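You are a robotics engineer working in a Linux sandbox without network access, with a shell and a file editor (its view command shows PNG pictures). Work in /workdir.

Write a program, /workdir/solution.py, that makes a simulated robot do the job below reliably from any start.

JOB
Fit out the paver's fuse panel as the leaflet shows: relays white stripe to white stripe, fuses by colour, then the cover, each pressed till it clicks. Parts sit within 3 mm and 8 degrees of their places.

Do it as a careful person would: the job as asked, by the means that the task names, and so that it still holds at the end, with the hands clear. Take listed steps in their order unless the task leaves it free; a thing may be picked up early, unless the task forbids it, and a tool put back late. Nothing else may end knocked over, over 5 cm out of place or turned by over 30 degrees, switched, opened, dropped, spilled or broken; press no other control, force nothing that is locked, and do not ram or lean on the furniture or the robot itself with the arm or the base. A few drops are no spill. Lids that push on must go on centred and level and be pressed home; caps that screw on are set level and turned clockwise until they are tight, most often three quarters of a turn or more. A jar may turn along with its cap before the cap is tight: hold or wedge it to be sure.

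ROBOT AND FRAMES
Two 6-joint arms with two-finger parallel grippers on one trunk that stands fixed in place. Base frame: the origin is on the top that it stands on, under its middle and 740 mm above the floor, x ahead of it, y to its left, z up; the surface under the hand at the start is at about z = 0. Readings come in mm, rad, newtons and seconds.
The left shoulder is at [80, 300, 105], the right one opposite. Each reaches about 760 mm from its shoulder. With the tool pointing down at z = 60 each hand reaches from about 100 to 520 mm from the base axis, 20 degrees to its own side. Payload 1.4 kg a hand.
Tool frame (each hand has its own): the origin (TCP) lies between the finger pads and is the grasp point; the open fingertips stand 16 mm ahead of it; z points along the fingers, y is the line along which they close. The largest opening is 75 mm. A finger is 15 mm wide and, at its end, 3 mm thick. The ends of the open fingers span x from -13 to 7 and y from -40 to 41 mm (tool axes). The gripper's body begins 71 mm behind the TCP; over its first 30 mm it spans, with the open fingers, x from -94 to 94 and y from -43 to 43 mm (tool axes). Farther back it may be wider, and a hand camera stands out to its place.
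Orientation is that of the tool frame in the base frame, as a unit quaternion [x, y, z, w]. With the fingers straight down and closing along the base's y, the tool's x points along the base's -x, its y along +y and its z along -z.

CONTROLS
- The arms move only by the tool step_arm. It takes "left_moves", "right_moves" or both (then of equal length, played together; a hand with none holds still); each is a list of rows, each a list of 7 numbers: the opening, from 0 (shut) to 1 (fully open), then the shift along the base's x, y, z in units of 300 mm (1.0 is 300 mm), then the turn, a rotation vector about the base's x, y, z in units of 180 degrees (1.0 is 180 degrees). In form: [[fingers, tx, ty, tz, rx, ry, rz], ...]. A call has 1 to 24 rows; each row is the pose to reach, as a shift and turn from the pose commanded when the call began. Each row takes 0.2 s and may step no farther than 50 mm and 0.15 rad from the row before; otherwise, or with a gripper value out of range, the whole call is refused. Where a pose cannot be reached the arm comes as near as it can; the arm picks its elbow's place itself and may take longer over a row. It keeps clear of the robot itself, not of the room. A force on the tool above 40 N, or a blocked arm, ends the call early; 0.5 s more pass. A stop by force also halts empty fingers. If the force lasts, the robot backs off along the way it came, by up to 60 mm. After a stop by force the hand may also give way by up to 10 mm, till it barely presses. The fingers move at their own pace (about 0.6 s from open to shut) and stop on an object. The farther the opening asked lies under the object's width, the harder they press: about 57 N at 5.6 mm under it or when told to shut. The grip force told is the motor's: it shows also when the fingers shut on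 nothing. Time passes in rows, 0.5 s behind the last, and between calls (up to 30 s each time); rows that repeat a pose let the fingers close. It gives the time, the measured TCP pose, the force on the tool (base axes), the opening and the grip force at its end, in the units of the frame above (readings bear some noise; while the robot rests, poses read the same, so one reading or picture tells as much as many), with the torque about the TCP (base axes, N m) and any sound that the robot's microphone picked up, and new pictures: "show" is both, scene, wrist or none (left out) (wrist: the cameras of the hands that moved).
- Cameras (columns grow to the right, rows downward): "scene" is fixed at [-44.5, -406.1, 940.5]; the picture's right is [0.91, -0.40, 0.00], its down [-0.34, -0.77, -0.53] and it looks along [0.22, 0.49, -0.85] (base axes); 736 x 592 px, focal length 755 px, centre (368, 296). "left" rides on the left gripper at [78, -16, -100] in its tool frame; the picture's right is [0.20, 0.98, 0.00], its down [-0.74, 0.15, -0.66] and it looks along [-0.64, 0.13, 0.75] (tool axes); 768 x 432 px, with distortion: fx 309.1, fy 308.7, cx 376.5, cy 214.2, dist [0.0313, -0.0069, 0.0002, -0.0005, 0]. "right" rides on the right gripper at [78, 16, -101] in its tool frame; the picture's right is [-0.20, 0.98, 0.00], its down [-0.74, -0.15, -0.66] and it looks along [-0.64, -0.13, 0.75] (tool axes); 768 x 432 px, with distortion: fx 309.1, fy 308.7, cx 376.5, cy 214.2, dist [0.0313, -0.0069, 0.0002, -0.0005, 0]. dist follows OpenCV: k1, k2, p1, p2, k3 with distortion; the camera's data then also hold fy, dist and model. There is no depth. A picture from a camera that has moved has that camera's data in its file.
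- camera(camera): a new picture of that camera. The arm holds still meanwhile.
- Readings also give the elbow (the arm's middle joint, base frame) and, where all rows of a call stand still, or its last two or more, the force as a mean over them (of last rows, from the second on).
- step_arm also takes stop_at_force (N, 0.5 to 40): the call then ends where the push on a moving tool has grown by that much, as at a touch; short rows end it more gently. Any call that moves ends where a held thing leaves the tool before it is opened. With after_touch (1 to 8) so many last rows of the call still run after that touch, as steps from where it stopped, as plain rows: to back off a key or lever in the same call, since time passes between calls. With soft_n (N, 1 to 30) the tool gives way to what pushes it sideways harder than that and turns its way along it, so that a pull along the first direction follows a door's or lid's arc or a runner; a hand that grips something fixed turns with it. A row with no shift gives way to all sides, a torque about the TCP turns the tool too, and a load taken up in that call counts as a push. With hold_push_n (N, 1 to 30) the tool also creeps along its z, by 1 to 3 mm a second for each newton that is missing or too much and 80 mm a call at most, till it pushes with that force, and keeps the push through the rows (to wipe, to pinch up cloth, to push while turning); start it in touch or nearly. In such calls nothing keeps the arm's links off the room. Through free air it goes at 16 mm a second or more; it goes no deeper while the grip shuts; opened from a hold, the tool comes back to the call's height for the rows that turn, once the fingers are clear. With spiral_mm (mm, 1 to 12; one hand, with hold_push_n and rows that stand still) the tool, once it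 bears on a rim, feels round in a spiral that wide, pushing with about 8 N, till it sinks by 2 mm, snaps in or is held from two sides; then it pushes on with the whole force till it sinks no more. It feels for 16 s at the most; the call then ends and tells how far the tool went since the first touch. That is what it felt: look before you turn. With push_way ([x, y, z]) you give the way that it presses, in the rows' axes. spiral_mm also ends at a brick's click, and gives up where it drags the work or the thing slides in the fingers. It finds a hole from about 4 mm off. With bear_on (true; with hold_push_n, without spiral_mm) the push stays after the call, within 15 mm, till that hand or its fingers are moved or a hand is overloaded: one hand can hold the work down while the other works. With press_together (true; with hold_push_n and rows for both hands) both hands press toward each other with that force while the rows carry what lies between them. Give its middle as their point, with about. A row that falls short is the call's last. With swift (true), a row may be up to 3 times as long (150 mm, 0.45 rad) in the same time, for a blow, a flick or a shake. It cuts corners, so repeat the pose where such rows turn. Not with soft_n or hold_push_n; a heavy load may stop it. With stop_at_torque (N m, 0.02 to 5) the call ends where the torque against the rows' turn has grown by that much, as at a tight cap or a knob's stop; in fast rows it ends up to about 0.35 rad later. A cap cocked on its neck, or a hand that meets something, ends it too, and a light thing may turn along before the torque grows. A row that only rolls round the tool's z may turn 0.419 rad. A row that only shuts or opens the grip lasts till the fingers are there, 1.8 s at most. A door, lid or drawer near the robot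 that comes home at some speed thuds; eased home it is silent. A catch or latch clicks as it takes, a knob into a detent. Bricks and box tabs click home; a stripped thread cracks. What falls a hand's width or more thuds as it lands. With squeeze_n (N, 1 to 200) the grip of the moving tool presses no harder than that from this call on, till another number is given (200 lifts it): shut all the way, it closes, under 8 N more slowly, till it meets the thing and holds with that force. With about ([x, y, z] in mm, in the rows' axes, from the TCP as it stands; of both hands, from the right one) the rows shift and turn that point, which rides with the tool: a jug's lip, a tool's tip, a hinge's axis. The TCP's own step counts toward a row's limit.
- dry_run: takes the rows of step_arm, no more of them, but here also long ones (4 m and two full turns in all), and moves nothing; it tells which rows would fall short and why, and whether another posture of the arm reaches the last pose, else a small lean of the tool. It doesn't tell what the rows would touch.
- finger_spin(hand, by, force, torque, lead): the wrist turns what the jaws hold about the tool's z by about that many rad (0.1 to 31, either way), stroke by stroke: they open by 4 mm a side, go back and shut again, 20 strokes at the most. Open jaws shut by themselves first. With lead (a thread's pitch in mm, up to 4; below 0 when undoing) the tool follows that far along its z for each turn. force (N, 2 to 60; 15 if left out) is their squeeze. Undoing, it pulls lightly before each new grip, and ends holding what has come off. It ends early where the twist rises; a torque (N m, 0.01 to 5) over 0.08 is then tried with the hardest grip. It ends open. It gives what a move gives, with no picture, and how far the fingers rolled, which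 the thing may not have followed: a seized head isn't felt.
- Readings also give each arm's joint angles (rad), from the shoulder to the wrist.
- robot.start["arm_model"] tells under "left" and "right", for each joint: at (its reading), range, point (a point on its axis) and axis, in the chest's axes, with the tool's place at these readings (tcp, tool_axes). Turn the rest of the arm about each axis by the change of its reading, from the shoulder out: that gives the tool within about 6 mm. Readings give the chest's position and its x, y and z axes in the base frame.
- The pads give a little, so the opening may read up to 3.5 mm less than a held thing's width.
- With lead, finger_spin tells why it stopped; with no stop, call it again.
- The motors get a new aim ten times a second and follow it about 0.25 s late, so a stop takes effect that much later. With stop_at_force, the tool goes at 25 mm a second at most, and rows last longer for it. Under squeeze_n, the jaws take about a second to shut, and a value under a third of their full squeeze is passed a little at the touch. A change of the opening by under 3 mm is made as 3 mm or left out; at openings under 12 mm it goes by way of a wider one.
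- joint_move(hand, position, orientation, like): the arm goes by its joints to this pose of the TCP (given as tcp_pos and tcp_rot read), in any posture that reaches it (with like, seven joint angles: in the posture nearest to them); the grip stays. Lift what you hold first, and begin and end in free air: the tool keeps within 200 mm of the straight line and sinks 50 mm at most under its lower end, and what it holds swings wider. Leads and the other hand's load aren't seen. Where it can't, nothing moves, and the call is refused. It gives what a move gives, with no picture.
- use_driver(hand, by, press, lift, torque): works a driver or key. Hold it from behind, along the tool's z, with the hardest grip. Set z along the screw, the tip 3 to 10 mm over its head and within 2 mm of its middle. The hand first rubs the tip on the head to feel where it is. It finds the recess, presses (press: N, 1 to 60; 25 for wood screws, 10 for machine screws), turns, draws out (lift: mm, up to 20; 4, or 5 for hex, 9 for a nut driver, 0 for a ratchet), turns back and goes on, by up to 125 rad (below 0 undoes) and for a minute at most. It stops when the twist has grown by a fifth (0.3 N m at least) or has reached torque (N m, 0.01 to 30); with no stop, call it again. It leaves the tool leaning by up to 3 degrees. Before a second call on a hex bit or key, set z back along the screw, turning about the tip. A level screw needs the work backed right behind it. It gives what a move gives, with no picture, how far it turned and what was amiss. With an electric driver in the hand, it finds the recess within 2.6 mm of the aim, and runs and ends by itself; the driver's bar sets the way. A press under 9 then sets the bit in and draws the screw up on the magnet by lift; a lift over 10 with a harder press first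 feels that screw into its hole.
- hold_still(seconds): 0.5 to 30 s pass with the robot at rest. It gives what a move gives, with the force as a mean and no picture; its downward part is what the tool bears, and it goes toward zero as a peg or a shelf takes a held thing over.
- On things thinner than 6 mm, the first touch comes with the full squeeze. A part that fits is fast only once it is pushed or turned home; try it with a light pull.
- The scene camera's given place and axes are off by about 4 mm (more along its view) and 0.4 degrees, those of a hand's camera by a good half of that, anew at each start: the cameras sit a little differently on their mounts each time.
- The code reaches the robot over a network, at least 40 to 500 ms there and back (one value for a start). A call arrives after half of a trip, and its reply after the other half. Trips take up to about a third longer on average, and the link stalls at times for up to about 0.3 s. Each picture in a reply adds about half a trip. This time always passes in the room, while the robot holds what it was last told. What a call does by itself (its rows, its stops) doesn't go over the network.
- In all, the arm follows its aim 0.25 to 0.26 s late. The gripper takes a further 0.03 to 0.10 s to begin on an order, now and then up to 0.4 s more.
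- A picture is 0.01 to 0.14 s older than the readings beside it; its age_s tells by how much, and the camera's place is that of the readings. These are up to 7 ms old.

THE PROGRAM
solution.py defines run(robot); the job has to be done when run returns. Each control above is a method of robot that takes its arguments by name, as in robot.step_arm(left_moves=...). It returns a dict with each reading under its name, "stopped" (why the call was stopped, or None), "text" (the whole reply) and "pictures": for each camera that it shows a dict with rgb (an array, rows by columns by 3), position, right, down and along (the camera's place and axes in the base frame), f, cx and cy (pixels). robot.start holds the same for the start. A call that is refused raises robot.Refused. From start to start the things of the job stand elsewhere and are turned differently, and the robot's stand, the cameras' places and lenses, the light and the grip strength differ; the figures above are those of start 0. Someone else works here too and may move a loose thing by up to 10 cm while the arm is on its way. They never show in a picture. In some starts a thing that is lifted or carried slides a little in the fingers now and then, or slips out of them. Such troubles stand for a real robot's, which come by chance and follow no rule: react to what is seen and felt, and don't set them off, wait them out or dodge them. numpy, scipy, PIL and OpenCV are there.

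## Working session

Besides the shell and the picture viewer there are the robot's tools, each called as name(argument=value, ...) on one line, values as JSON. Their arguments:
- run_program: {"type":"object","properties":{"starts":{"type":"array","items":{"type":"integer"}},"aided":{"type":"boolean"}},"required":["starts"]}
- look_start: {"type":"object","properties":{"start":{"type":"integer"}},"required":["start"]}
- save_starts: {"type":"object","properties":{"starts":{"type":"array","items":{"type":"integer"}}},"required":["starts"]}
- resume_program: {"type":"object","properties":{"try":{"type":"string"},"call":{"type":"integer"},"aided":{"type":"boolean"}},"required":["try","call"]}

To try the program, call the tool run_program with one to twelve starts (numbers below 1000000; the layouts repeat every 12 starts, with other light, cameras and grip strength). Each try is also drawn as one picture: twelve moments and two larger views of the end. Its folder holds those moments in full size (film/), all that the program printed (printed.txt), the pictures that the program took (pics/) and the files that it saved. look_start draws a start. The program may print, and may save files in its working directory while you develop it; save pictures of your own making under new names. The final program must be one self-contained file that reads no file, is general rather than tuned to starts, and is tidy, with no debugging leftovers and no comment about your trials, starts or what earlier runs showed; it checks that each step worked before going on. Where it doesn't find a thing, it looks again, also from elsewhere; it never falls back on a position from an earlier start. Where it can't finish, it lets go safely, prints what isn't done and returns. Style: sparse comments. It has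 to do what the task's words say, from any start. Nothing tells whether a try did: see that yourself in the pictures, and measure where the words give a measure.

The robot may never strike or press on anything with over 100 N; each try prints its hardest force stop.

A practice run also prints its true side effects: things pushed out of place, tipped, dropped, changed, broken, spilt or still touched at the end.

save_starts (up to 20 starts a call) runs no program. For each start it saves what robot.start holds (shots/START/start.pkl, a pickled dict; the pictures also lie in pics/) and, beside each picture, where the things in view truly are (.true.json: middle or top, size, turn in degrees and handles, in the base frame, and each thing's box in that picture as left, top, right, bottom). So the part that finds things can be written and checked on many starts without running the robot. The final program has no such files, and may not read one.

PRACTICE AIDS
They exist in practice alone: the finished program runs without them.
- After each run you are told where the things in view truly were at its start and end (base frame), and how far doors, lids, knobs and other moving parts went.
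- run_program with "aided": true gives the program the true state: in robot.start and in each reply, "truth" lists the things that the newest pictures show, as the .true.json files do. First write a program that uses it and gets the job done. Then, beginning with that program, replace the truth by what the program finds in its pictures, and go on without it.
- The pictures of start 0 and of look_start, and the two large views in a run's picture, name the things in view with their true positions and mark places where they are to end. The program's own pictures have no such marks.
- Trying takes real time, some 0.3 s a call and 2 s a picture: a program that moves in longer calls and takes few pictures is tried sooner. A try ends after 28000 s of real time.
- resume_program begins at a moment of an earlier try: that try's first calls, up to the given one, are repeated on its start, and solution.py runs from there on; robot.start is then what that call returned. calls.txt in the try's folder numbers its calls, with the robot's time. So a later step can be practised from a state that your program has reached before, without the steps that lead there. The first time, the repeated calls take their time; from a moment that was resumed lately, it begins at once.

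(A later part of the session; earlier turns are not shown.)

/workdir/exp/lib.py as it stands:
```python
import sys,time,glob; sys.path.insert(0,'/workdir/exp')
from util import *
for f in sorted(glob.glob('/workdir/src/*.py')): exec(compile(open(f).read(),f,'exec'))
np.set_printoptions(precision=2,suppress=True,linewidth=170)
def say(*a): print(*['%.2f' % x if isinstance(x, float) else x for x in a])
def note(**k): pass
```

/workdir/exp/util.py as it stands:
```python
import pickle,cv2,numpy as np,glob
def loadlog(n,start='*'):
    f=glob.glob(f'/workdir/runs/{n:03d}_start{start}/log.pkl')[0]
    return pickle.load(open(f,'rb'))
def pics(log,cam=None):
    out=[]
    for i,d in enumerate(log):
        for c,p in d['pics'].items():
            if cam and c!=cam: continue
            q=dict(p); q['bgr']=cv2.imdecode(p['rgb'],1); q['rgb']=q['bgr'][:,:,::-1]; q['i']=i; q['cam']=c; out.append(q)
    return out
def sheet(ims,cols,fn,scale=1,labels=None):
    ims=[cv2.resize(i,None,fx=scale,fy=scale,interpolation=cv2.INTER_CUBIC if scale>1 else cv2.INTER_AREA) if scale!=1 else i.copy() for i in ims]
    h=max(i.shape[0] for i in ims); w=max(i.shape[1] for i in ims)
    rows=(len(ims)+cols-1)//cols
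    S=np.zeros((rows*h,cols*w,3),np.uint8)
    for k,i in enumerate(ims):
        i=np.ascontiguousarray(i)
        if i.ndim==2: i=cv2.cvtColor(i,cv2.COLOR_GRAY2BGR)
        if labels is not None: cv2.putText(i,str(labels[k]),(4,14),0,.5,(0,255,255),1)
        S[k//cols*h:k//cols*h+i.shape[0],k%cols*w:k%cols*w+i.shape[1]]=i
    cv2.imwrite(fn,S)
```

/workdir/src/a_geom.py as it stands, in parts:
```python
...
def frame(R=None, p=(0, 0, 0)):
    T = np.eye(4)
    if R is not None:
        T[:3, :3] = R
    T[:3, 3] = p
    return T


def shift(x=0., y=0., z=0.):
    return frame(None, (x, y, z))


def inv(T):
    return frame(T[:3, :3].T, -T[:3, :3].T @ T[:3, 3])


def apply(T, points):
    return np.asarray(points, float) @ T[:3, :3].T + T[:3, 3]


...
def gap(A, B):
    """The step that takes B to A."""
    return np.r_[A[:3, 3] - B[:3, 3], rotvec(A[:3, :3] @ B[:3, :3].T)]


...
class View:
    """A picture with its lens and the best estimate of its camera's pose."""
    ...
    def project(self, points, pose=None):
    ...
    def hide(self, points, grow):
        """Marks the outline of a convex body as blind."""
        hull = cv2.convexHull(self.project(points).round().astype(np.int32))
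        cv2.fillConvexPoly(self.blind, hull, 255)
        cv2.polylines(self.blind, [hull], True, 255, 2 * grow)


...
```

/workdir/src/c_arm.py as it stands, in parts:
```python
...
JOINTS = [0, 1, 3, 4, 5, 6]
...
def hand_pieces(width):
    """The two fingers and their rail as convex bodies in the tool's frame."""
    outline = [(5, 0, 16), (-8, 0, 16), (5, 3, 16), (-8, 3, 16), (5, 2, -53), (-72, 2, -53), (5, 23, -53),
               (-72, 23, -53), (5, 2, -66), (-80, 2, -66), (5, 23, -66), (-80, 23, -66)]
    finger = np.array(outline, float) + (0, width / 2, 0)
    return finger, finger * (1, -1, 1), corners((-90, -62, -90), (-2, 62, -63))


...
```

run_program(starts=[24,25,26,27,28,30,31,32,33,34,35], aided=true)

```text
start 24: the program ran to its end; ended at 318 s after 71 calls; force stops 0; side effects: none; picture: runs/015_start24/film.png
truly, at the start (base frame, mm): orange fuse middle [333.0, -101.0, 4.0], turned 75.0 degrees; yellow fuse middle [88.0, 98.0, 4.0], turned 103.0 degrees; green fuse middle [171.0, 84.0, 4.0], turned 107.0 degrees; blue fuse middle [198.0, -138.0, 22.0], turned 61.0 degrees; green fuse middle [81.0, 10.0, 4.0], turned -13.0 degrees; red fuse middle [124.0, -186.0, 4.0], turned 117.0 degrees; grey relay middle [232.0, 326.0, 14.0], turned -12.0 degrees; brown relay middle [219.0, 159.0, 14.0], turned 79.0 degrees; grey relay middle [135.0, 174.0, 14.0], turned 84.0 degrees; fuse panel cover middle [240.0, 436.0, 18.0], turned 8.0 degrees; terminals box middle [665.0, -330.0, 30.0], turned -95.0 degrees; fuse panel leaflet middle [534.0, -21.0, 133.0], turned -96.0 degrees; contact cleaner can middle [665.0, 650.0, 99.0], turned -70.0 degrees
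truly, at the end (base frame, mm): yellow fuse middle [88.0, 98.0, 4.0], turned 103.0 degrees; green fuse middle [171.0, 84.0, 4.0], turned 107.0 degrees; green fuse middle [81.0, 10.0, 4.0], turned -13.0 degrees; red fuse middle [124.0, -186.0, 4.0], turned 117.0 degrees; brown relay middle [219.0, 159.0, 14.0], turned 79.0 degrees; grey relay middle [135.0, 174.0, 14.0], turned 84.0 degrees; fuse panel cover middle [240.0, 436.0, 18.0], turned 8.0 degrees; fuse panel leaflet middle [534.0, -21.0, 133.0], turned -96.0 degrees
[58] sight left reach 1.19 [ 0.22 -0.9  -0.36 -0.05 -0.03  0.06]
[59] sight left reach 1.16 [-0.07  0.55 -0.21  0.08 -0.08 -0.1 ]
[61] sight left reach 0.79 [ 0.11 -0.32  0.09 -0.12  0.03 -0.09]

calls 72 pics 51 cpu 24

start 25: the program ran to its end; ended at 293 s after 82 calls; force stops 0; side effects: none; picture: runs/015_start25/film.png
truly, at the start (base frame, mm): orange fuse middle [383.0, -180.0, 4.0], turned -166.0 degrees; yellow fuse middle [142.0, -49.0, 4.0], turned -50.0 degrees; green fuse middle [256.0, -83.0, 4.0], turned -177.0 degrees; blue fuse middle [314.0, -337.0, 4.0], turned -130.0 degrees; green fuse middle [147.0, -157.0, 4.0], turned 161.0 degrees; red fuse middle [176.0, -267.0, 4.0], turned 89.0 degrees; grey relay middle [183.0, 190.0, 14.0], turned -57.0 degrees; brown relay middle [77.0, 54.0, 14.0], turned 61.0 degrees; grey relay middle [187.0, 57.0, 14.0], turned -147.0 degrees; fuse panel cover middle [387.0, 391.0, 18.0], turned 58.0 degrees; terminals box middle [665.0, -430.0, 30.0], turned -95.0 degrees; fuse panel leaflet middle [578.0, 20.0, 133.0], turned -84.0 degrees; contact cleaner can middle [665.0, 550.0, 99.0], turned -70.0 degrees
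truly, at the end (base frame, mm): orange fuse middle [383.0, -180.0, 4.0], turned -166.0 degrees; yellow fuse middle [142.0, -49.0, 4.0], turned -50.0 degrees; blue fuse middle [314.0, -337.0, 4.0], turned -130.0 degrees; green fuse middle [147.0, -157.0, 4.0], turned 161.0 degrees; red fuse middle [176.0, -267.0, 4.0], turned 89.0 degrees; grey relay middle [183.0, 190.0, 14.0], turned -57.0 degrees; brown relay middle [153.0, 85.0, 14.0], turned 51.0 degrees; grey relay middle [187.0, 57.0, 14.0], turned -147.0 degrees; fuse panel cover middle [387.0, 391.0, 18.0], turned 58.0 degrees
[62] sight left reach 1.40 [ 0.85  0.23 -0.36  0.29 -0.24 -0.02]
[64] sight left reach 1.19 [ 3.21  0.82 -0.16  0.16 -0.18  0.32]
[66] sight left reach 1.11 [-0.22 -0.16 -0.57  0.05 -0.08 -0.1 ]

calls 83 pics 50 cpu 18

start 26: the program ran to its end; ended at 318 s after 69 calls; force stops 0; side effects: none; picture: runs/015_start26/film.png
truly, at the start (base frame, mm): orange fuse middle [215.0, -106.0, 22.0], turned -90.0 degrees; yellow fuse middle [255.0, -65.0, 4.0], turned -101.0 degrees; green fuse middle [103.0, -62.0, 4.0], turned 96.0 degrees; blue fuse middle [27.0, -175.0, 4.0], turned 49.0 degrees; green fuse middle [303.0, -222.0, 4.0], turned 35.0 degrees; red fuse middle [143.0, -172.0, 4.0], turned -84.0 degrees; grey relay middle [176.0, 208.0, 14.0], turned -14.0 degrees; brown relay middle [141.0, -8.0, 14.0], turned -2.0 degrees; grey relay middle [237.0, 142.0, 14.0], turned -165.0 degrees; fuse panel cover middle [393.0, 310.0, 18.0], turned -28.0 degrees; fuse panel leaflet middle [535.0, -32.0, 133.0], turned -110.0 degrees; contact cleaner can middle [665.0, 550.0, 99.0], turned -70.0 degrees; terminals box middle [665.0, -430.0, 30.0],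 turned -95.0 degrees
truly, at the end (base frame, mm): orange fuse middle [215.0, -106.0, 22.0], turned -90.0 degrees; yellow fuse middle [255.0, -65.0, 4.0], turned -101.0 degrees; green fuse middle [103.0, -62.0, 4.0], turned 96.0 degrees; blue fuse middle [27.0, -175.0, 4.0], turned 49.0 degrees; green fuse middle [303.0, -222.0, 4.0], turned 35.0 degrees; red fuse middle [143.0, -172.0, 4.0], turned -84.0 degrees; grey relay middle [176.0, 208.0, 14.0], turned -14.0 degrees; brown relay middle [141.0, -8.0, 14.0], turned -2.0 degrees; grey relay middle [237.0, 142.0, 14.0], turned -165.0 degrees; fuse panel cover middle [393.0, 310.0, 18.0], turned -28.0 degrees; fuse panel leaflet middle [535.0, -32.0, 133.0], turned -110.0 degrees
[62] sight left reach 1.07 [ 0.69 -0.   -0.05  0.1  -0.1   0.18]
[66] sight left reach 1.33 [ 0.74 -0.56 -0.44  0.08 -0.12  0.13]
[68] sight left reach 0.94 [-1.57 -0.57  0.11 -0.03 -0.24 -0.17]

calls 70 pics 50 cpu 24

start 27: the program ran to its end; ended at 283 s after 73 calls; force stops 0; side effects: none; picture: runs/015_start27/film.png
truly, at the start (base frame, mm): orange fuse middle [134.0, 233.0, 4.0], turned 19.0 degrees; yellow fuse middle [211.0, 270.0, 4.0], turned -102.0 degrees; green fuse middle [272.0, 122.0, 4.0], turned 47.0 degrees; blue fuse middle [87.0, 165.0, 4.0], turned -175.0 degrees; green fuse middle [216.0, 25.0, 4.0], turned -143.0 degrees; red fuse middle [296.0, -35.0, 4.0], turned -105.0 degrees; grey relay middle [346.0, 442.0, 14.0], turned 118.0 degrees; brown relay middle [294.0, 322.0, 14.0], turned 5.0 degrees; grey relay middle [416.0, 317.0, 14.0], turned 38.0 degrees; fuse panel cover middle [631.0, 313.0, 18.0], turned -46.0 degrees; terminals box middle [308.0, -421.0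, 30.0], turned -140.0 degrees; fuse panel leaflet middle [571.0, -21.0, 133.0], turned -134.0 degrees
truly, at the end (base frame, mm): orange fuse middle [134.0, 233.0, 4.0], turned 19.0 degrees; yellow fuse middle [211.0, 270.0, 4.0], turned -102.0 degrees; green fuse middle [272.0, 122.0, 4.0], turned 47.0 degrees; blue fuse middle [87.0, 165.0, 4.0], turned -175.0 degrees; green fuse middle [216.0, 25.0, 4.0], turned -143.0 degrees; red fuse middle [296.0, -35.0, 4.0], turned -105.0 degrees; brown relay middle [294.0, 322.0, 14.0], turned 5.0 degrees; fuse panel cover middle [566.0, 364.0, 18.0], turned -46.0 degrees; fuse panel leaflet middle [571.0, -21.0, 133.0], turned -134.0 degrees; terminals box middle [308.0, -421.0, 30.0], turned -140.0 degrees
[58] sight left reach 1.40 [ 0.5   1.59  0.1  -0.01 -0.06 -0.27]
[65] sight left reach 1.02 [-0.65  2.   -0.72  0.02  0.07  0.36]
[69] sight left reach 0.98 [-0.9  -0.03 -1.03  0.17  0.17  0.02]

calls 74 pics 48 cpu 17

start 28: the program ran to its end; ended at 315 s after 71 calls; force stops 0; side effects: none; picture: runs/015_start28/film.png
truly, at the start (base frame, mm): orange fuse middle [170.0, -19.0, 4.0], turned -77.0 degrees; yellow fuse middle [61.0, 83.0, 4.0], turned -84.0 degrees; green fuse middle [215.0, 32.0, 22.0], turned -90.0 degrees; blue fuse middle [159.0, -196.0, 4.0], turned 32.0 degrees; green fuse middle [83.0, -48.0, 4.0], turned -91.0 degrees; grey relay middle [214.0, 290.0, 14.0], turned -161.0 degrees; brown relay middle [114.0, 197.0, 14.0], turned -143.0 degrees; grey relay middle [159.0, 115.0, 14.0], turned 58.0 degrees; fuse panel cover middle [287.0, 442.0, 18.0], turned -155.0 degrees; fuse panel leaflet middle [548.0, 59.0, 133.0], turned -77.0 degrees; terminals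 box middle [665.0, -330.0, 30.0], turned -95.0 degrees; contact cleaner can middle [665.0, 650.0, 99.0], turned -70.0 degrees
truly, at the end (base frame, mm): yellow fuse middle [61.0, 83.0, 4.0], turned -84.0 degrees; green fuse middle [215.0, 32.0, 22.0], turned -90.0 degrees; blue fuse middle [159.0, -196.0, 4.0], turned 32.0 degrees; grey relay middle [214.0, 290.0, 14.0], turned -161.0 degrees; brown relay middle [114.0, 197.0, 14.0], turned -143.0 degrees; grey relay middle [159.0, 115.0, 14.0], turned 58.0 degrees; fuse panel cover middle [287.0, 442.0, 18.0], turned -155.0 degrees; fuse panel leaflet middle [548.0, 59.0, 133.0], turned -77.0 degrees
[63] sight left reach 1.48 [-0.51  0.79 -0.42  0.   -0.09 -0.08]
[64] sight left reach 1.18 [ 0.97 -0.17 -0.04 -0.22 -0.23  0.03]
[70] sight left reach 1.36 [ 0.4   0.91  0.25  0.1  -0.1   0.03]

calls 72 pics 51 cpu 24

start 30: the program ran to its end; ended at 323 s after 75 calls; force stops 0; side effects: none; picture: runs/015_start30/film.png
truly, at the start (base frame, mm): orange fuse middle [73.0, 59.0, 4.0], turned -47.0 degrees; yellow fuse middle [256.0, 62.0, 4.0], turned -106.0 degrees; green fuse middle [148.0, 70.0, 4.0], turned -165.0 degrees; blue fuse middle [202.0, -172.0, 5.0], turned -102.0 degrees; green fuse middle [66.0, -49.0, 4.0], turned 80.0 degrees; red fuse middle [120.0, -40.0, 4.0], turned 110.0 degrees; grey relay middle [218.0, 220.0, 14.0], turned 169.0 degrees; brown relay middle [170.0, 149.0, 14.0], turned -24.0 degrees; grey relay middle [150.0, 223.0, 14.0], turned 61.0 degrees; fuse panel cover middle [393.0, 443.0, 18.0], turned 14.0 degrees; fuse panel leaflet middle [524.0, 55.0, 133.0], turned -94.0 degrees; terminals box middle [665.0, -330.0, 30.0], turned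 -95.0 degrees; contact cleaner can middle [665.0, 650.0, 99.0], turned -70.0 degrees
truly, at the end (base frame, mm): orange fuse middle [73.0, 59.0, 4.0], turned -47.0 degrees; yellow fuse middle [256.0, 62.0, 4.0], turned -106.0 degrees; green fuse middle [148.0, 70.0, 4.0], turned -165.0 degrees; blue fuse middle [202.0, -172.0, 5.0], turned -102.0 degrees; green fuse middle [66.0, -49.0, 4.0], turned 80.0 degrees; red fuse middle [120.0, -40.0, 4.0], turned 110.0 degrees; grey relay middle [218.0, 220.0, 14.0], turned 169.0 degrees; brown relay middle [170.0, 149.0, 14.0], turned -24.0 degrees; grey relay middle [112.0, 155.0, 14.0], turned 56.0 degrees; fuse panel cover middle [393.0, 443.0, 18.0], turned 14.0 degrees; fuse panel leaflet middle [524.0, 55.0, 133.0], turned -94.0 degrees
[64] sight left reach 1.39 [-0.11 -0.45 -0.19 -0.01 -0.04 -0.16]
[65] sight left reach 1.21 [-0.28  0.12 -0.16 -0.07 -0.02 -0.1 ]
[74] sight left reach 1.17 [-0.7  -0.4  -0.91  0.07 -0.2  -0.12]

calls 76 pics 51 cpu 25

start 31: the program ran to its end; ended at 295 s after 70 calls; force stops 0; side effects: none; picture: runs/015_start31/film.png
truly, at the start (base frame, mm): orange fuse middle [336.0, -168.0, 4.0], turned -81.0 degrees; yellow fuse middle [261.0, -44.0, 8.0], turned 156.0 degrees; green fuse middle [97.0, 3.0, 4.0], turned 55.0 degrees; blue fuse middle [222.0, -275.0, 5.0], turned -80.0 degrees; green fuse middle [138.0, -109.0, 4.0], turned -12.0 degrees; red fuse middle [287.0, -222.0, 4.0], turned 173.0 degrees; brown relay middle [133.0, 80.0, 14.0], turned 147.0 degrees; grey relay middle [214.0, 141.0, 14.0], turned 139.0 degrees; fuse panel cover middle [322.0, 383.0, 18.0], turned -50.0 degrees; fuse panel leaflet middle [551.0, 57.0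, 133.0], turned -91.0 degrees; terminals box middle [665.0, -430.0, 30.0], turned -95.0 degrees; contact cleaner can middle [665.0, 550.0, 99.0], turned -70.0 degrees
truly, at the end (base frame, mm): green fuse middle [97.0, 3.0, 4.0], turned 55.0 degrees; blue fuse middle [222.0, -275.0, 5.0], turned -80.0 degrees; green fuse middle [138.0, -109.0, 4.0], turned -12.0 degrees; red fuse middle [287.0, -222.0, 4.0], turned 173.0 degrees; brown relay middle [133.0, 80.0, 14.0], turned 147.0 degrees; grey relay middle [214.0, 141.0, 14.0], turned 139.0 degrees; fuse panel cover middle [322.0, 383.0, 18.0], turned -50.0 degrees; fuse panel leaflet middle [551.0, 57.0, 133.0], turned -91.0 degrees
[59] sight left reach 1.03 [-0.04  0.16  0.61  0.   -0.02 -0.  ]
[60] sight left reach 0.95 [-0.68  0.02  0.19 -0.04  0.    0.07]
[63] sight left reach 0.86 [-0.61 -0.26  0.56  0.   -0.17 -0.11]

calls 71 pics 51 cpu 24

start 32: the program ran to its end; ended at 304 s after 68 calls; force stops 0; side effects: none; picture: runs/015_start32/film.png
truly, at the start (base frame, mm): orange fuse middle [145.0, -91.0, 4.0], turned 70.0 degrees; yellow fuse middle [149.0, 60.0, 4.0], turned -170.0 degrees; green fuse middle [261.0, -51.0, 9.0], turned 136.0 degrees; blue fuse middle [317.0, -184.0, 4.0], turned -155.0 degrees; green fuse middle [258.0, -115.0, 4.0], turned -172.0 degrees; red fuse middle [133.0, -171.0, 4.0], turned 46.0 degrees; grey relay middle [232.0, 192.0, 14.0], turned -99.0 degrees; brown relay middle [215.0, 104.0, 14.0], turned -92.0 degrees; grey relay middle [150.0, 207.0, 14.0], turned 37.0 degrees; fuse panel cover middle [241.0, 354.0, 18.0], turned 143.0 degrees; fuse panel leaflet middle [541.0, 17.0, 133.0], turned -93.0 degrees; terminals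 box middle [665.0, -430.0, 30.0], turned -95.0 degrees; contact cleaner can middle [665.0, 550.0, 99.0], turned -70.0 degrees
truly, at the end (base frame, mm): orange fuse middle [145.0, -91.0, 4.0], turned 70.0 degrees; yellow fuse middle [149.0, 60.0, 4.0], turned -170.0 degrees; green fuse middle [261.0, -51.0, 9.0], turned 136.0 degrees; blue fuse middle [317.0, -184.0, 4.0], turned -155.0 degrees; green fuse middle [258.0, -115.0, 4.0], turned -172.0 degrees; red fuse middle [133.0, -171.0, 4.0], turned 46.0 degrees; grey relay middle [232.0, 192.0, 14.0], turned -99.0 degrees; brown relay middle [215.0, 104.0, 14.0], turned -92.0 degrees; grey relay middle [150.0, 207.0, 14.0], turned 37.0 degrees; fuse panel cover middle [241.0, 354.0, 18.0], turned 143.0 degrees; fuse panel leaflet middle [541.0, 17.0, 133.0], turned -93.0 degrees; terminals box middle [665.0, -430.0, 30.0], turned -95.0 degrees
[62] sight left reach 1.25 [-0.59 -0.14  0.29 -0.04 -0.04  0.07]
[63] sight left reach 0.79 [ 0.15  0.36  0.28 -0.08  0.01 -0.05]
[67] sight left reach 1.09 [-0.04  0.39 -0.16  0.04 -0.04  0.06]

calls 69 pics 50 cpu 23

start 33: the program ran to its end; ended at 347 s after 78 calls; force stops 0; side effects: none; picture: runs/015_start33/film.png
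truly, at the start (base frame, mm): orange fuse middle [258.0, -118.0, 10.0], turned 94.0 degrees; yellow fuse middle [130.0, -11.0, 4.0], turned -96.0 degrees; green fuse middle [68.0, -72.0, 4.0], turned -78.0 degrees; blue fuse middle [244.0, -361.0, 4.0], turned -54.0 degrees; green fuse middle [83.0, -107.0, 4.0], turned 48.0 degrees; red fuse middle [325.0, -270.0, 4.0], turned 43.0 degrees; grey relay middle [267.0, 222.0, 14.0], turned -76.0 degrees; brown relay middle [223.0, 53.0, 14.0], turned 148.0 degrees; grey relay middle [222.0, 156.0, 14.0], turned 133.0 degrees; fuse panel cover middle [455.0, 311.0, 18.0], turned 87.0 degrees; fuse panel leaflet middle [526.0, -85.0, 133.0], turned -87.0 degrees; terminals box middle [665.0, -480.0, 30.0], turned -95.0 degrees; contact cleaner can middle [665.0, 500.0, 99.0], turned -70.0 degrees
truly, at the end (base frame, mm): orange fuse middle [258.0, -118.0, 10.0], turned 94.0 degrees; yellow fuse middle [130.0, -11.0, 4.0], turned -96.0 degrees; green fuse middle [68.0, -72.0, 4.0], turned -78.0 degrees; blue fuse middle [244.0, -361.0, 4.0], turned -54.0 degrees; green fuse middle [83.0, -107.0, 4.0], turned 48.0 degrees; red fuse middle [325.0, -270.0, 4.0], turned 43.0 degrees; grey relay middle [267.0, 222.0, 14.0], turned -76.0 degrees; brown relay middle [223.0, 53.0, 14.0], turned 148.0 degrees; grey relay middle [222.0, 156.0, 14.0], turned 133.0 degrees; fuse panel cover middle [455.0, 311.0, 18.0], turned 87.0 degrees; fuse panel leaflet middle [526.0, -85.0, 133.0], turned -87.0 degrees; terminals box middle [665.0, -480.0, 30.0], turned -95.0 degrees
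[70] sight left reach 0.94 [-0.52  0.01 -0.34  0.1  -0.01 -0.05]
[71] sight left reach 1.13 [ 0.32 -0.32  0.64 -0.07 -0.13  0.05]
[76] sight right reach 2.25 [ 0.18  0.92 -0.52  0.09 -0.2  -0.09]

calls 79 pics 53 cpu 23

start 34: the program ran to its end; ended at 316 s after 71 calls; force stops 0; side effects: none; picture: runs/015_start34/film.png
truly, at the start (base frame, mm): orange fuse middle [114.0, -182.0, 4.0], turned 173.0 degrees; yellow fuse middle [254.0, -164.0, 4.0], turned -180.0 degrees; green fuse middle [158.0, -60.0, 4.0], turned -25.0 degrees; blue fuse middle [223.0, -404.0, 4.0], turned -156.0 degrees; green fuse middle [24.0, -154.0, 4.0], turned -149.0 degrees; red fuse middle [302.0, -275.0, 4.0], turned -166.0 degrees; grey relay middle [81.0, -45.0, 14.0], turned 126.0 degrees; brown relay middle [220.0, -38.0, 14.0], turned -125.0 degrees; grey relay middle [229.0, 28.0, 14.0], turned -33.0 degrees; fuse panel cover middle [399.0, 270.0, 18.0], turned 176.0 degrees; fuse panel leaflet middle [562.0, -131.0, 133.0], turned -96.0 degrees; contact cleaner can middle [665.0, 450.0, 99.0], turned -70.0 degrees; terminals box middle [665.0, -530.0, 30.0], turned -95.0 degrees
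truly, at the end (base frame, mm): orange fuse middle [114.0, -182.0, 4.0], turned 173.0 degrees; yellow fuse middle [254.0, -164.0, 4.0], turned -180.0 degrees; green fuse middle [158.0, -60.0, 4.0], turned -25.0 degrees; blue fuse middle [223.0, -404.0, 4.0], turned -156.0 degrees; green fuse middle [24.0, -154.0, 4.0], turned -149.0 degrees; red fuse middle [302.0, -275.0, 4.0], turned -166.0 degrees; grey relay middle [81.0, -45.0, 14.0], turned 126.0 degrees; brown relay middle [220.0, -38.0, 14.0], turned -125.0 degrees; grey relay middle [229.0, 28.0, 14.0], turned -33.0 degrees; fuse panel cover middle [399.0, 270.0, 18.0], turned 176.0 degrees; fuse panel leaflet middle [562.0, -131.0, 133.0], turned -96.0 degrees
[63] sight left reach 1.15 [ 0.08 -0.33 -0.75  0.02  0.01  0.07]
[64] sight left reach 1.01 [-0.03  0.89  0.31 -0.05  0.09 -0.14]
[69] sight right reach 2.66 [ 0.27 -0.32  0.23 -0.08 -0.12 -0.01]

calls 72 pics 50 cpu 25

start 35: the program ran to its end; ended at 327 s after 72 calls; force stops 0; side effects: none; picture: runs/015_start35/film.png
truly, at the start (base frame, mm): orange fuse middle [291.0, -277.0, 4.0], turned 110.0 degrees; yellow fuse middle [102.0, -147.0, 4.0], turned 165.0 degrees; green fuse middle [215.0, -168.0, 22.0], turned -90.0 degrees; blue fuse middle [325.0, -387.0, 4.0], turned -156.0 degrees; green fuse middle [143.0, -248.0, 4.0], turned 26.0 degrees; red fuse middle [130.0, -372.0, 4.0], turned -137.0 degrees; grey relay middle [106.0, 80.0, 14.0], turned -121.0 degrees; brown relay middle [219.0, -22.0, 14.0], turned 114.0 degrees; grey relay middle [114.0, -55.0, 14.0], turned -52.0 degrees; fuse panel cover middle [259.0, 236.0, 18.0], turned 177.0 degrees; fuse panel leaflet middle [524.0, -165.0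, 133.0], turned -100.0 degrees; contact cleaner can middle [665.0, 450.0, 99.0], turned -70.0 degrees; terminals box middle [665.0, -530.0, 30.0], turned -95.0 degrees
truly, at the end (base frame, mm): orange fuse middle [291.0, -277.0, 4.0], turned 110.0 degrees; yellow fuse middle [102.0, -147.0, 4.0], turned 165.0 degrees; green fuse middle [215.0, -168.0, 22.0], turned -90.0 degrees; blue fuse middle [325.0, -387.0, 4.0], turned -156.0 degrees; green fuse middle [143.0, -248.0, 4.0], turned 26.0 degrees; red fuse middle [130.0, -372.0, 4.0], turned -137.0 degrees; grey relay middle [106.0, 80.0, 14.0], turned -121.0 degrees; brown relay middle [219.0, -22.0, 14.0], turned 114.0 degrees; grey relay middle [114.0, -55.0, 14.0], turned -52.0 degrees; fuse panel cover middle [259.0, 236.0, 18.0], turned 177.0 degrees; fuse panel leaflet middle [524.0, -165.0, 133.0], turned -100.0 degrees
[51] sight left reach 1.56 [ 0.46 -1.25  1.31  0.16  0.47  0.41]
[56] sight left reach 1.67 [ 0.32  0.26 -0.1   0.31  0.05  0.07]
[59] sight left reach 1.47 [ 0.04  0.72 -0.56  0.01 -0.13  0.04]

calls 73 pics 50 cpu 25
```

```bash
cd /workdir
cat > exp/ds.py <<'E'
exec(open('/workdir/exp/lib.py').read())
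PANELS={0:(330,150,0),4:(330,150,0),6:(330,150,0),1:(330,50,0),2:(330,50,0),7:(330,50,0),8:(330,50,0),9:(330,0,0),10:(330,-50,0),11:(330,-50,0)}
def load(st,n=None):
    log=loadlog(n or (14 if st==29 else 15),st)
    k0=[i for i,d in enumerate(log) if 'stand' in d['notes']][0]
    stand=log[k0]['notes']['stand']; poses=log[k0]['notes']['poses']
    views=[]
    for i,d in enumerate(log):
        if 'pose' in d['notes']:
            for c,p in d['pics'].items():
                if c=='scene': continue
                v=View(dict(p,rgb=cv2.imdecode(p['rgb'],1)[:,:,::-1])); v.cam=c; v.i=i
                v.part=d['notes'].get('part'); v.truth=d.get('truth',[]); v.q=d['notes']['q']
                v.width=d.get(c+'_width',0)
                hand=frame(Rotation.from_quat(log[0][c+'_tcp_rot']).as_matrix(),log[0][c+'_tcp_pos'])
                v.pose=inv(hand)@View(dict(log[0]['pics'][c],rgb=v.rgb)).read
                for piece in hand_pieces(v.width): v.hide(piece,2)
                v.pose=poses[len(views)] if len(views)<len(poses) else d['notes']['pose']
                v.survey=len(views)<len(poses)
                views.append(v)
    lay=st%12
    if lay in PANELS: true=inv(shift(*PANELS[lay]))
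    else: true=stand
    T={}
    for d in log:
        for t in d.get('truth',[]): T.setdefault((t['name'],tuple(t['centre'])),t)
    return dict(views=views,stand=stand,true=true,things=list(T.values()),log=log)
E
cat > exp/v1.py <<'E'
exec(open('/workdir/exp/ds.py').read())
import sys
ims=[];lab=[]
for st in map(int,sys.argv[1:]):
    D=load(st); print(st,gap(D['stand'],D['true'])*[1,1,1,57,57,57],len(D['views']))
    for v in D['views']:
        if v.part and 'cover' not in v.part['name']:
            c=v.project(apply(D['true'],v.part['centre']))
            im=cv2.getRectSubPix(v.rgb[:,:,::-1].copy(),(84,84),tuple(map(float,c)))
            ims.append(im); lab.append(f"{st} {v.part['name'][:8]}")
sheet(ims,9,'v/a.png',2,lab)
E
python3 exp/v1.py 24 25 26 27
```

```text
24 [-0.39  0.12 -0.    0.    0.   -0.07] 48
25 [-0.98  1.16  0.    0.    0.   -0.03] 47
26 [-0.57 -1.23  0.    0.    0.    0.1 ] 47
27 [0. 0. 0. 0. 0. 0.] 45
```

View /workdir/v/a.png

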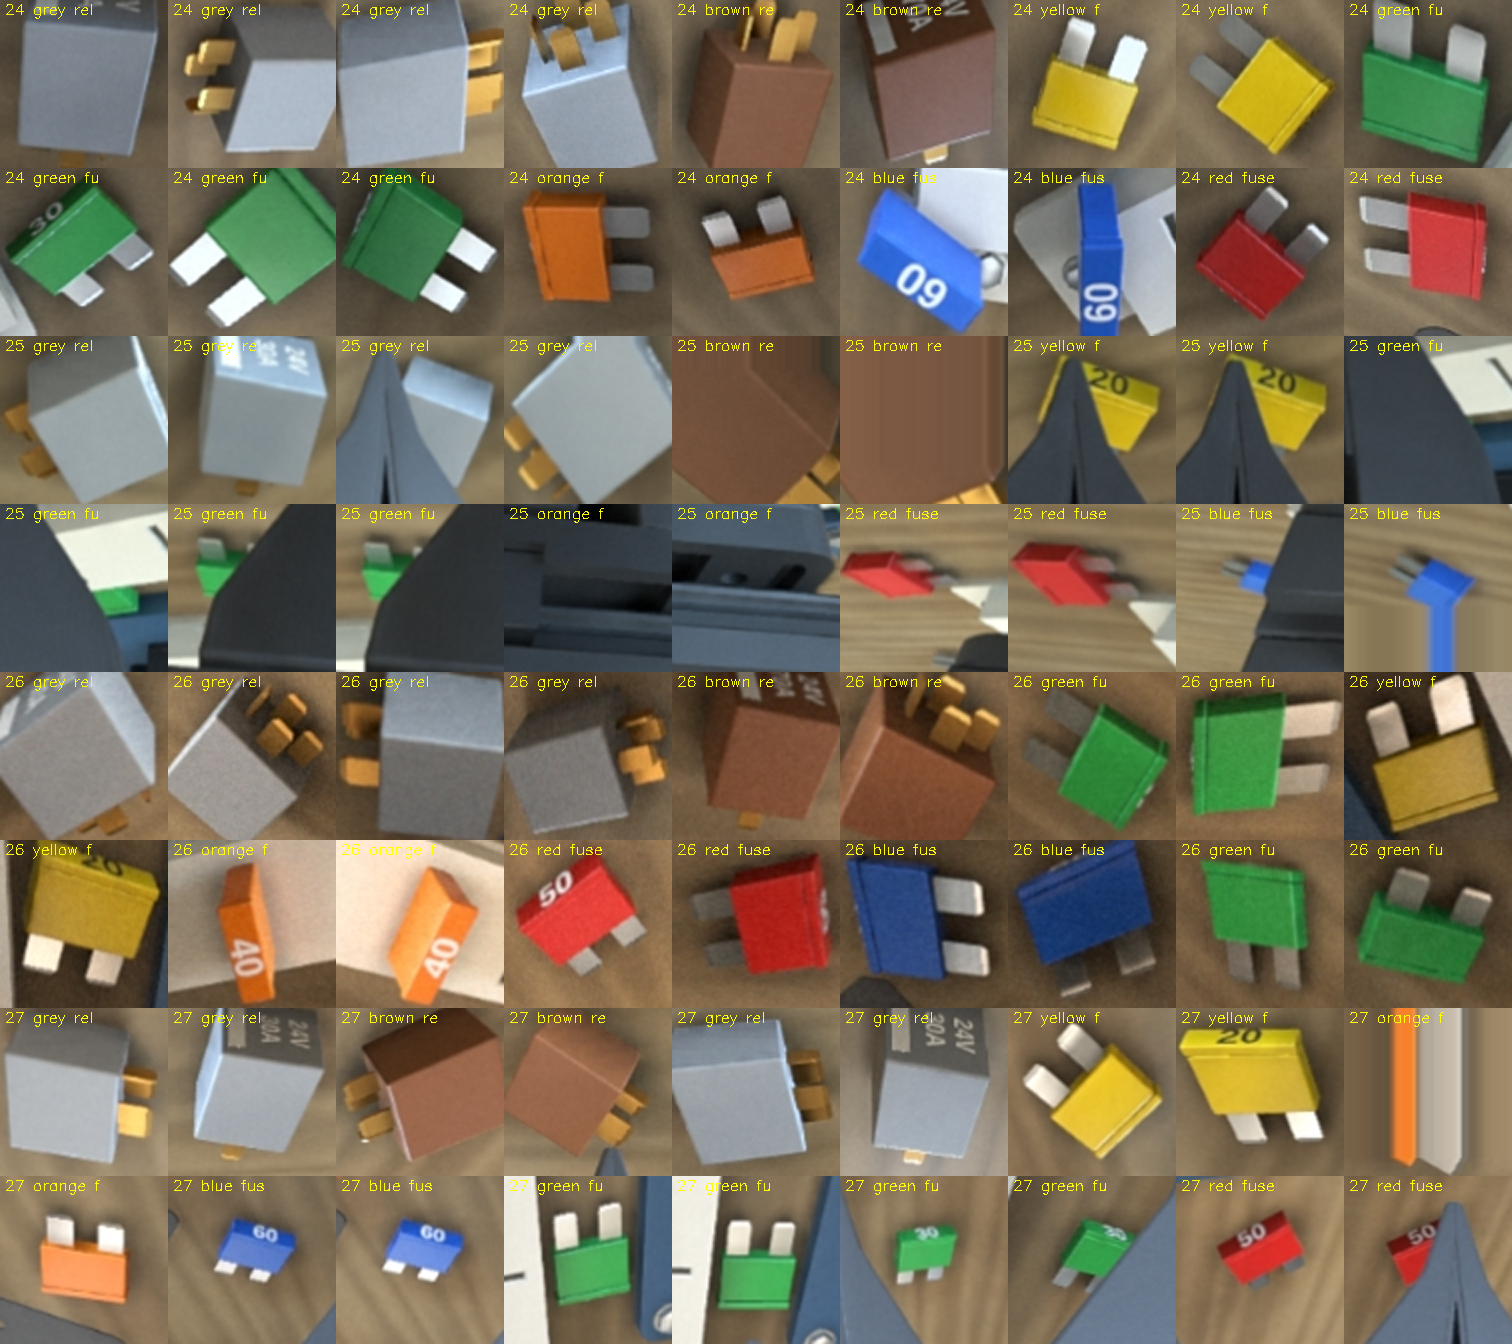

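```bash
cd /workdir && tail -n 40 runs/015_start25/say.txt; python3 - <<'E'
exec(open('/workdir/exp/ds.py').read())
log=loadlog(15,25)
for i,d in enumerate(log):
    if i<28: continue
    n,kw=d['call']
    h='left' if 'left_moves' in kw or kw.get('hand')=='left' else 'right'
    print(i,n,h,len(kw.get(h+'_moves',[])),'t',d['time_s'],np.degrees(np.array(d[h+'_joint angles'])[JOINTS]),d['notes'].get('part',{}).get('name'),[l for l in d['text'].splitlines() if 'short' in l or 'reach' in l or 'note' in l.lower()])
E
```

```text
[6] sight right reach 8.00 [ 5.72  1.15 -2.72 -2.1  -0.15  2.84]
[7] sight right reach 23.11 [ 3.59 -1.42 -2.49 -1.23  0.26 -0.23]
[8] sight right reach 5.84 [ 0.97 -0.57  1.61 -0.42  0.43  0.08]
[11] sight right reach 5.92 [-0.81 -0.35 -0.54 -0.08  0.28  0.05]
[15] sight right reach 3.65 [-1.06  0.73 -1.1   0.11 -0.07  0.05]
[16] sight right reach 3.49 [-0.71  0.95 -1.01  0.02 -0.25  0.15]
[20] sight right reach 1.65 [ 0.2   0.12 -0.83 -0.03 -0.02 -0.04]
[21] sight right reach 1.61 [ 0.97  0.85  0.26  0.04  0.05 -0.02]
[22] sight right reach 1.47 [-0.52 -0.79 -0.12 -0.14 -0.06  0.11]
[31] sight left reach 8.00 [ 9.7  15.71 -0.6   3.34  0.42 -4.54]
[33] sight left reach 21.36 [ 1.08  2.14 -1.08  1.53  0.27  0.34]
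[34] sight left reach 6.91 [-0.47 -1.25 -0.35 -0.14  0.08  0.  ]
[38] sight left reach 2.90 [ 0.11  0.17 -0.1  -0.07 -0.06 -0.04]
[40] sight left reach 4.02 [-0.11 -0.83  0.35 -0.05 -0.45 -0.  ]
[41] sight left reach 2.70 [ 1.25 -0.42  0.26 -0.04  0.28  0.03]
[42] sight left reach 1.35 [-0.55 -0.23 -0.34 -0.06 -0.01 -0.06]
[43] sight left reach 1.89 [ 0.01  0.15 -0.61 -0.23 -0.04  0.02]
[44] sight left reach 1.12 [-0.32  0.08  0.23  0.12 -0.1   0.08]
[47] views 27 uncovered 64 of 912
[47] panel [330.96  49.04   0.  ] 0.03
[52] sight left reach 1.76 [ 0.1  -0.31 -0.45 -0.24  0.02 -0.12]
[55] sight left reach 1.90 [ 0.94  1.53  0.36 -0.24  0.18  0.38]
[57] sight left reach 1.82 [ 0.11 -0.12 -0.88  0.17  0.06 -0.26]
[59] sight left reach 1.48 [-1.    0.36  0.93  0.11  0.29 -0.63]
[61] sight left reach 1.78 [ 0.04  2.51 -0.25  0.11 -0.04 -0.38]
[62] sight left reach 1.40 [ 0.85  0.23 -0.36  0.29 -0.24 -0.02]
[64] sight left reach 1.19 [ 3.21  0.82 -0.16  0.16 -0.18  0.32]
[66] sight left reach 1.11 [-0.22 -0.16 -0.57  0.05 -0.08 -0.1 ]
28 step_arm right 24 t 115.3 [-55.52  -4.98 103.59  79.53  85.2   -0.4 ] None []
29 step_arm right 8 t 117.9 [-65.49 -19.82  97.98  84.11  89.78   0.29] None []
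30 step_arm left 24 t 124.2 [12.61  6.19 90.41 72.88 85.03 15.53] None []
31 step_arm left 7 t 126.5 [25.38 10.6  89.38 70.7  83.82 18.11] None []
32 step_arm left 24 t 132.6 [ 74.89 -14.32 105.83  78.78 123.59 101.81] None []
33 step_arm left 1 t 133.6 [ 74.89 -14.32 105.83  78.78 123.59 101.87] None []
34 step_arm left 19 t 138.5 [ 41.02 -16.1  122.5   56.09  86.4  100.1 ] None []
35 step_arm left 24 t 144.5 [-33.92 -18.39 109.89  74.6   74.6   68.3 ] None []
36 step_arm left 9 t 147.1 [-52.71 -18.68 106.51  79.41  71.51  60.1 ] None []
37 step_arm left 24 t 153.0 [24.69  2.81 85.89 74.03 75.11 65.89] None []
38 step_arm left 3 t 154.4 [24.69  2.81 85.77 74.03 75.17 65.89] None []
39 step_arm left 24 t 160.4 [ 42.69   3.38  90.01  75.69  88.01 -20.8 ] None []
40 step_arm left 19 t 165.0 [ 54.89   3.72  92.48  77.01  97.   -79.81] None []
41 step_arm left 17 t 169.6 [  21.6     9.68   74.31   75.97   67.72 -101.87] None []
42 step_arm left 13 t 173.4 [  45.09    2.92   90.58   76.32   84.11 -112.19] None []
43 step_arm left 19 t 178.3 [ 62.51 -23.72 131.61  46.41  99.58 -96.6 ] None []
44 step_arm left 15 t 182.5 [  50.82   -2.98  108.12   66.52   95.23 -100.73] None []
45 step_arm left 21 t 187.9 [ -4.41  -8.19 103.99  68.98  85.71  -3.5 ] None []
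46 step_arm left 15 t 191.8 [-37.82 -11.   101.01  70.82  79.81  56.38] None []
47 step_arm left 12 t 195.2 [-27.5    3.21 110.52  74.71  66.69  70.47] None []
48 step_arm left 16 t 199.9 [-13.12  -2.12 115.79  49.39 110.01  99.58] fuse panel cover []
49 step_arm left 24 t 206.1 [-25.5   27.5   75.8   77.92  63.6  -33.8 ] None []
50 step_arm left 2 t 207.4 [-25.5   27.5   75.8   78.09  63.48 -34.21] fuse panel cover []
51 step_arm left 24 t 213.4 [ 29.22  -9.8  117.51  69.61  92.82  29.51] None []
52 step_arm left 9 t 216.1 [ 42.91 -19.71 128.11  67.32 100.61  46.12] grey relay []
53 step_arm left 18 t 219.8 [ 50.19 -26.53 132.53  62.22  98.61   1.89] grey relay ["left hand out of reach, approached as far as the arm can: row 9 (row 9: the arm would meet the robot's body; short by 2.0 mm and 0.175 rad)"]
54 step_arm left 24 t 225.9 [ 56.09   6.99 107.77  69.67  73.11   7.22] grey relay []
55 step_arm left 22 t 232.6 [ 69.39  18.28  91.9   69.1   85.03 -31.91] grey relay []
56 step_arm left 24 t 239.6 [ 78.61 -13.18 123.87  76.72  95.91  98.72] None []
57 step_arm left 2 t 240.8 [ 78.61 -13.18 123.87  76.6   95.91  98.89] brown relay []
58 step_arm left 24 t 243.9 [ 78.78 -21.6  130.    76.09  92.99 116.2 ] None ['left hand out of reach, approached as far as the arm can: row 3 (row 3: joint 6 at its end (1 is at the shoulder); short by 4.0 mm and 0.07 rad)']
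59 step_arm left 3 t 245.3 [ 78.78 -21.72 130.12  76.09  92.82 117.  ] brown relay []
60 step_arm left 24 t 246.9 [ 77.29 -21.72 130.29  76.09  91.5  117.  ] None ['left hand out of reach, approached as far as the arm can: row 1 (row 1: joint 6 at its end (1 is at the shoulder); short by 7.0 mm and 0.087 rad)']
61 step_arm left 21 t 251.9 [ 79.01   9.   112.3   41.42  88.29  39.82] yellow fuse []
62 step_arm left 23 t 254.8 [ 79.01   9.   112.3   41.08  88.29  39.88] yellow fuse ["left hand out of reach, approached as far as the arm can: row 1 (row 1: the arm would meet the robot's body; short by 12.0 mm and 0.087 rad)"]
63 step_arm left 24 t 256.4 [ 79.01   9.11 112.3   41.08  88.29  39.88] None ["left hand out of reach, approached as far as the arm can: row 1 (row 1: the arm would meet the robot's body; short by 8.0 mm and 0.14 rad)"]
64 step_arm left 1 t 257.4 [ 79.13   9.11 112.19  41.08  88.29  39.88] green fuse []
65 step_arm left 24 t 259.0 [ 79.13   9.11 112.19  41.08  88.29  39.88] None ["left hand out of reach, approached as far as the arm can: row 1 (row 1: the arm would meet the robot's body; short by 36.0 mm and 0.07 rad)"]
66 step_arm left 4 t 260.7 [ 78.72   9.   112.3   39.82  87.32  35.81] green fuse []
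67 step_arm left 24 t 262.5 [ 79.01   9.63 112.19  39.82  87.32  38.22] None ["left hand out of reach, approached as far as the arm can: row 1 (row 1: the arm would meet the robot's body; short by 7.0 mm and 0.052 rad)"]
68 step_arm left 24 t 268.3 [ 84.28  19.48 106.28  39.48  85.89  64.11] None []
69 step_arm left 7 t 269.8 [ 89.61  22.98 100.1   46.12  95.23  67.38] green fuse ["left hand out of reach, approached as far as the arm can: row 3 (row 3: the arm would meet the robot's body; short by 5.0 mm and 0.017 rad)"]
70 step_arm left 19 t 271.4 [89.73 23.09 99.98 46.18 95.51 67.49] green fuse ["left hand out of reach, approached as far as the arm can: row 1 (row 1: the arm would meet the robot's body; short by 39.0 mm and 0.122 rad)"]
71 step_arm left 24 t 272.9 [89.73 23.09 99.98 46.18 95.51 67.49] None ["left hand out of reach, approached as far as the arm can: row 1 (row 1: the arm would meet the robot's body; short by 25.0 mm and 0.122 rad)"]
72 step_arm left 3 t 274.3 [89.78 23.09 99.92 46.29 95.63 67.61] orange fuse []
73 step_arm left 24 t 275.8 [89.78 23.09 99.92 46.29 95.63 67.61] None ["left hand out of reach, approached as far as the arm can: row 1 (row 1: the arm would meet the robot's body; short by 45.0 mm and 0.07 rad)"]
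74 step_arm left 8 t 278.3 [88.12 27.9  92.99 51.51 92.42 51.62] orange fuse []
75 step_arm left 24 t 280.5 [91.1  24.01 98.38 47.78 97.29 70.42] None ["left hand out of reach, approached as far as the arm can: row 3 (row 3: the arm would meet the robot's body; short by 4.0 mm and 0.017 rad)"]
76 step_arm left 6 t 281.6 [91.21 23.72 98.89 47.61 97.52 71.39] red fuse ["left hand out of reach, approached as far as the arm can: row 1 (row 1: the arm would meet the robot's body; short by 13.0 mm and 0.035 rad)"]
77 step_arm left 24 t 283.3 [91.21 23.72 98.89 47.61 97.57 71.39] None ["left hand out of reach, approached as far as the arm can: row 1 (row 1: the arm would meet the robot's body; short by 28.0 mm and 0.14 rad)"]
78 step_arm left 8 t 285.8 [ 83.82  22.57 102.62  44.12  83.59  71.51] red fuse []
79 step_arm left 24 t 287.4 [ 87.61  22.12 102.39  43.37  87.61  72.19] None ["left hand out of reach, approached as far as the arm can: row 1 (row 1: the arm would meet the robot's body; short by 6.0 mm and 0.017 rad)"]
80 step_arm left 10 t 288.7 [ 87.2   22.57 101.99  43.89  87.32  72.19] blue fuse ["left hand out of reach, approached as far as the arm can: row 2 (row 2: the arm would meet the robot's body; short by 16.0 mm and 0.035 rad)"]
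81 step_arm left 24 t 290.3 [ 87.2   22.57 101.99  43.89  87.2   72.19] None ["left hand out of reach, approached as far as the arm can: row 1 (row 1: the arm would meet the robot's body; short by 30.0 mm and 0.122 rad)"]
82 step_arm left 6 t 292.4 [ 81.02  22.69 104.79  41.42  75.17  73.51] blue fuse []
```

```bash
cd /workdir && python3 - <<'E'
exec(open('/workdir/exp/ds.py').read())
import re
for f in sorted(glob.glob('runs/01[0-5]*/log.pkl')):
    log=pickle.load(open(f,'rb')); first=True
    for i,d in enumerate(log):
        if 'out of reach' in d.get('text','') and first:
            n,kw=d['call']
            h='left' if 'left_moves' in kw or kw.get('hand')=='left' else 'right'
            print(f,i,h,len(kw[h+'_moves']),'from',np.degrees(np.array(log[i-1][h+'_joint angles'])[JOINTS]),'to',np.degrees(np.array(d[h+'_joint angles'])[JOINTS]),d[h+'_tcp_pos'],[l for l in d['text'].splitlines() if 'reach' in l]); first=False
            keys=[k for k in d if k not in log[i-2]]
print(d.keys()); print(log[0]['arm_model']['left'])
log=loadlog(15,25); print(log[53]['text']); print({k:v for k,v in log[53].items() if k not in ('pics','text','call','truth','notes')})
E
```

```text
runs/015_start25/log.pkl 53 left 18 from [ 42.91 -19.71 128.11  67.32 100.61  46.12] to [ 50.19 -26.53 132.53  62.22  98.61   1.89] [180.2, 192.0, 88.8] ["left hand out of reach, approached as far as the arm can: row 9 (row 9: the arm would meet the robot's body; short by 2.0 mm and 0.175 rad)"]
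runs/015_start27/log.pkl 58 left 22 from [ 14.32 -15.18 125.42  62.68  81.47 -97.69] to [ 40.39 -35.81 130.92  69.5   77.58 -16.9 ] [150.2, 193.1, 115.6] ["left hand out of reach, approached as far as the arm can: row 15 (row 15: the arm would meet the robot's body; short by 10.0 mm and 0.052 rad)"]
runs/015_start35/log.pkl 68 right 23 from [-59.59 -12.49 123.87  73.4   92.02  49.79] to [-59.01 -30.42 130.69  73.11  83.48 -10.49] [132.5, -399.6, 104.2] ["right hand out of reach, approached as far as the arm can: row 12 (row 12: the arm would meet the robot's body; short by 2.0 mm and 0.14 rad)"]
dict_keys(['stopped', 'text', 'time_s', 'left_tcp_pos', 'left_tcp_rot', 'left_force', 'left_moment', 'left_width', 'left_finger_force', 'left_joint angles', 'left_elbow', 'right_tcp_pos', 'right_tcp_rot', 'right_force', 'right_moment', 'right_width', 'right_finger_force', 'right_joint angles', 'right_elbow', 'right hand out of reach, approached as far as the arm can', "right joints allow a turn about the tool's z of", 'chest position', 'chest axes', 'truth', 'pics', 'call', 'notes'])
{'at': [0.00995, 0.43424, 0.0, 1.35054, 1.35839, 1.55456, 0.02094], 'range': [[-2.58309, 3.01942], [-1.53589, 2.05949], [0.0, 0.0], [0.03491, 3.05433], [-1.53589, 1.53589], [0.03491, 3.10669], [-2.05949, 2.05949]], 'point': [[60.0, 300.0, -40.9], [80.0, 299.8, 0.0], [80.0, 299.8, 0.0], [191.0, 298.7, 239.5], [443.2, 296.2, 246.2], [482.6, 295.8, 172.1], [443.0, 295.6, 136.9]], 'axis': [[0.0, 0.0, -1.0], [0.0099, 1.0, 0.0], [0.0, 0.0, 0.0], [0.0099, 1.0, 0.0], [0.0099, 1.0, 0.0], [1.0, -0.0099, -0.0014], [0.0016, 0.0163, 0.9999]], 'slides': [False, False, False, False, False, False, False], 'tcp': [398.8, 293.0, 6.0], 'tool_axes': [[-0.9999, -0.0111, 0.0018], [-0.0111, 0.9998, -0.0162], [-0.0016, -0.0163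, -0.9999]]}
time_s: 219.8
left_tcp_pos: [180.2, 192.0, 88.8]
left_tcp_rot: [0.399, 0.908, 0.022, 0.124]
left_force: [3.5, -2.2, 3.4]
left_moment: [0.18, -0.04, 0.08]
left_width: 0.0
left_finger_force: 42.8
left_joint angles: [0.876, -0.463, 0.0, 2.313, 1.086, 1.721, 0.033]
left_elbow: [-2.0, 374.9, 341.0]
left hand out of reach, approached as far as the arm can: row 9 (row 9: the arm would meet the robot's body; short by 2.0 mm and 0.175 rad)
right_tcp_pos: [137.3, -471.9, 226.0]
right_tcp_rot: [0.539, 0.827, -0.088, 0.135]
right_force: [0.2, -0.2, -0.9]
right_moment: [-0.06, -0.07, 0.04]
right_width: 0.0
right_finger_force: 40.2
right_joint angles: [-1.148, -0.351, 0.0, 1.689, 1.478, 1.573, 0.007]
right_elbow: [31.0, -235.2, 352.9]
left joints allow a turn about the tool's z of: [0.0, -2.269]
chest position: [0.1, -0.1, 105.0]
chest axes: [[1.0, 0.0, 0.0], [0.0, 1.0, 0.0], [0.0, 0.0, 1.0]]
{'stopped': None, 'time_s': 219.8, 'left_tcp_pos': [180.2, 192.0, 88.8], 'left_tcp_rot': [0.399, 0.908, 0.022, 0.124], 'left_force': [3.5, -2.2, 3.4], 'left_moment': [0.18, -0.04, 0.08], 'left_width': 0.0, 'left_finger_force': 42.8, 'left_joint angles': [0.876, -0.463, 0.0, 2.313, 1.086, 1.721, 0.033], 'left_elbow': [-2.0, 374.9, 341.0], 'left hand out of reach, approached as far as the arm can': "row 9 (row 9: the arm would meet the robot's body; short by 2.0 mm and 0.175 rad)", 'right_tcp_pos': [137.3, -471.9, 226.0], 'right_tcp_rot': [0.539, 0.827, -0.088, 0.135], 'right_force': [0.2, -0.2, -0.9], 'right_moment': [-0.06, -0.07, 0.04], 'right_width': 0.0, 'right_finger_force': 40.2, 'right_joint angles': [-1.148, -0.351, 0.0, 1.689, 1.478, 1.573, 0.007], 'right_elbow': [31.0, -235.2, 352.9], "left joints allow a turn about the tool's z of": [0.0, -2.269], 'chest position': [0.1, -0.1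, 105.0], 'chest axes': [[1.0, 0.0, 0.0], [0.0, 1.0, 0.0], [0.0, 0.0, 1.0]]}
```

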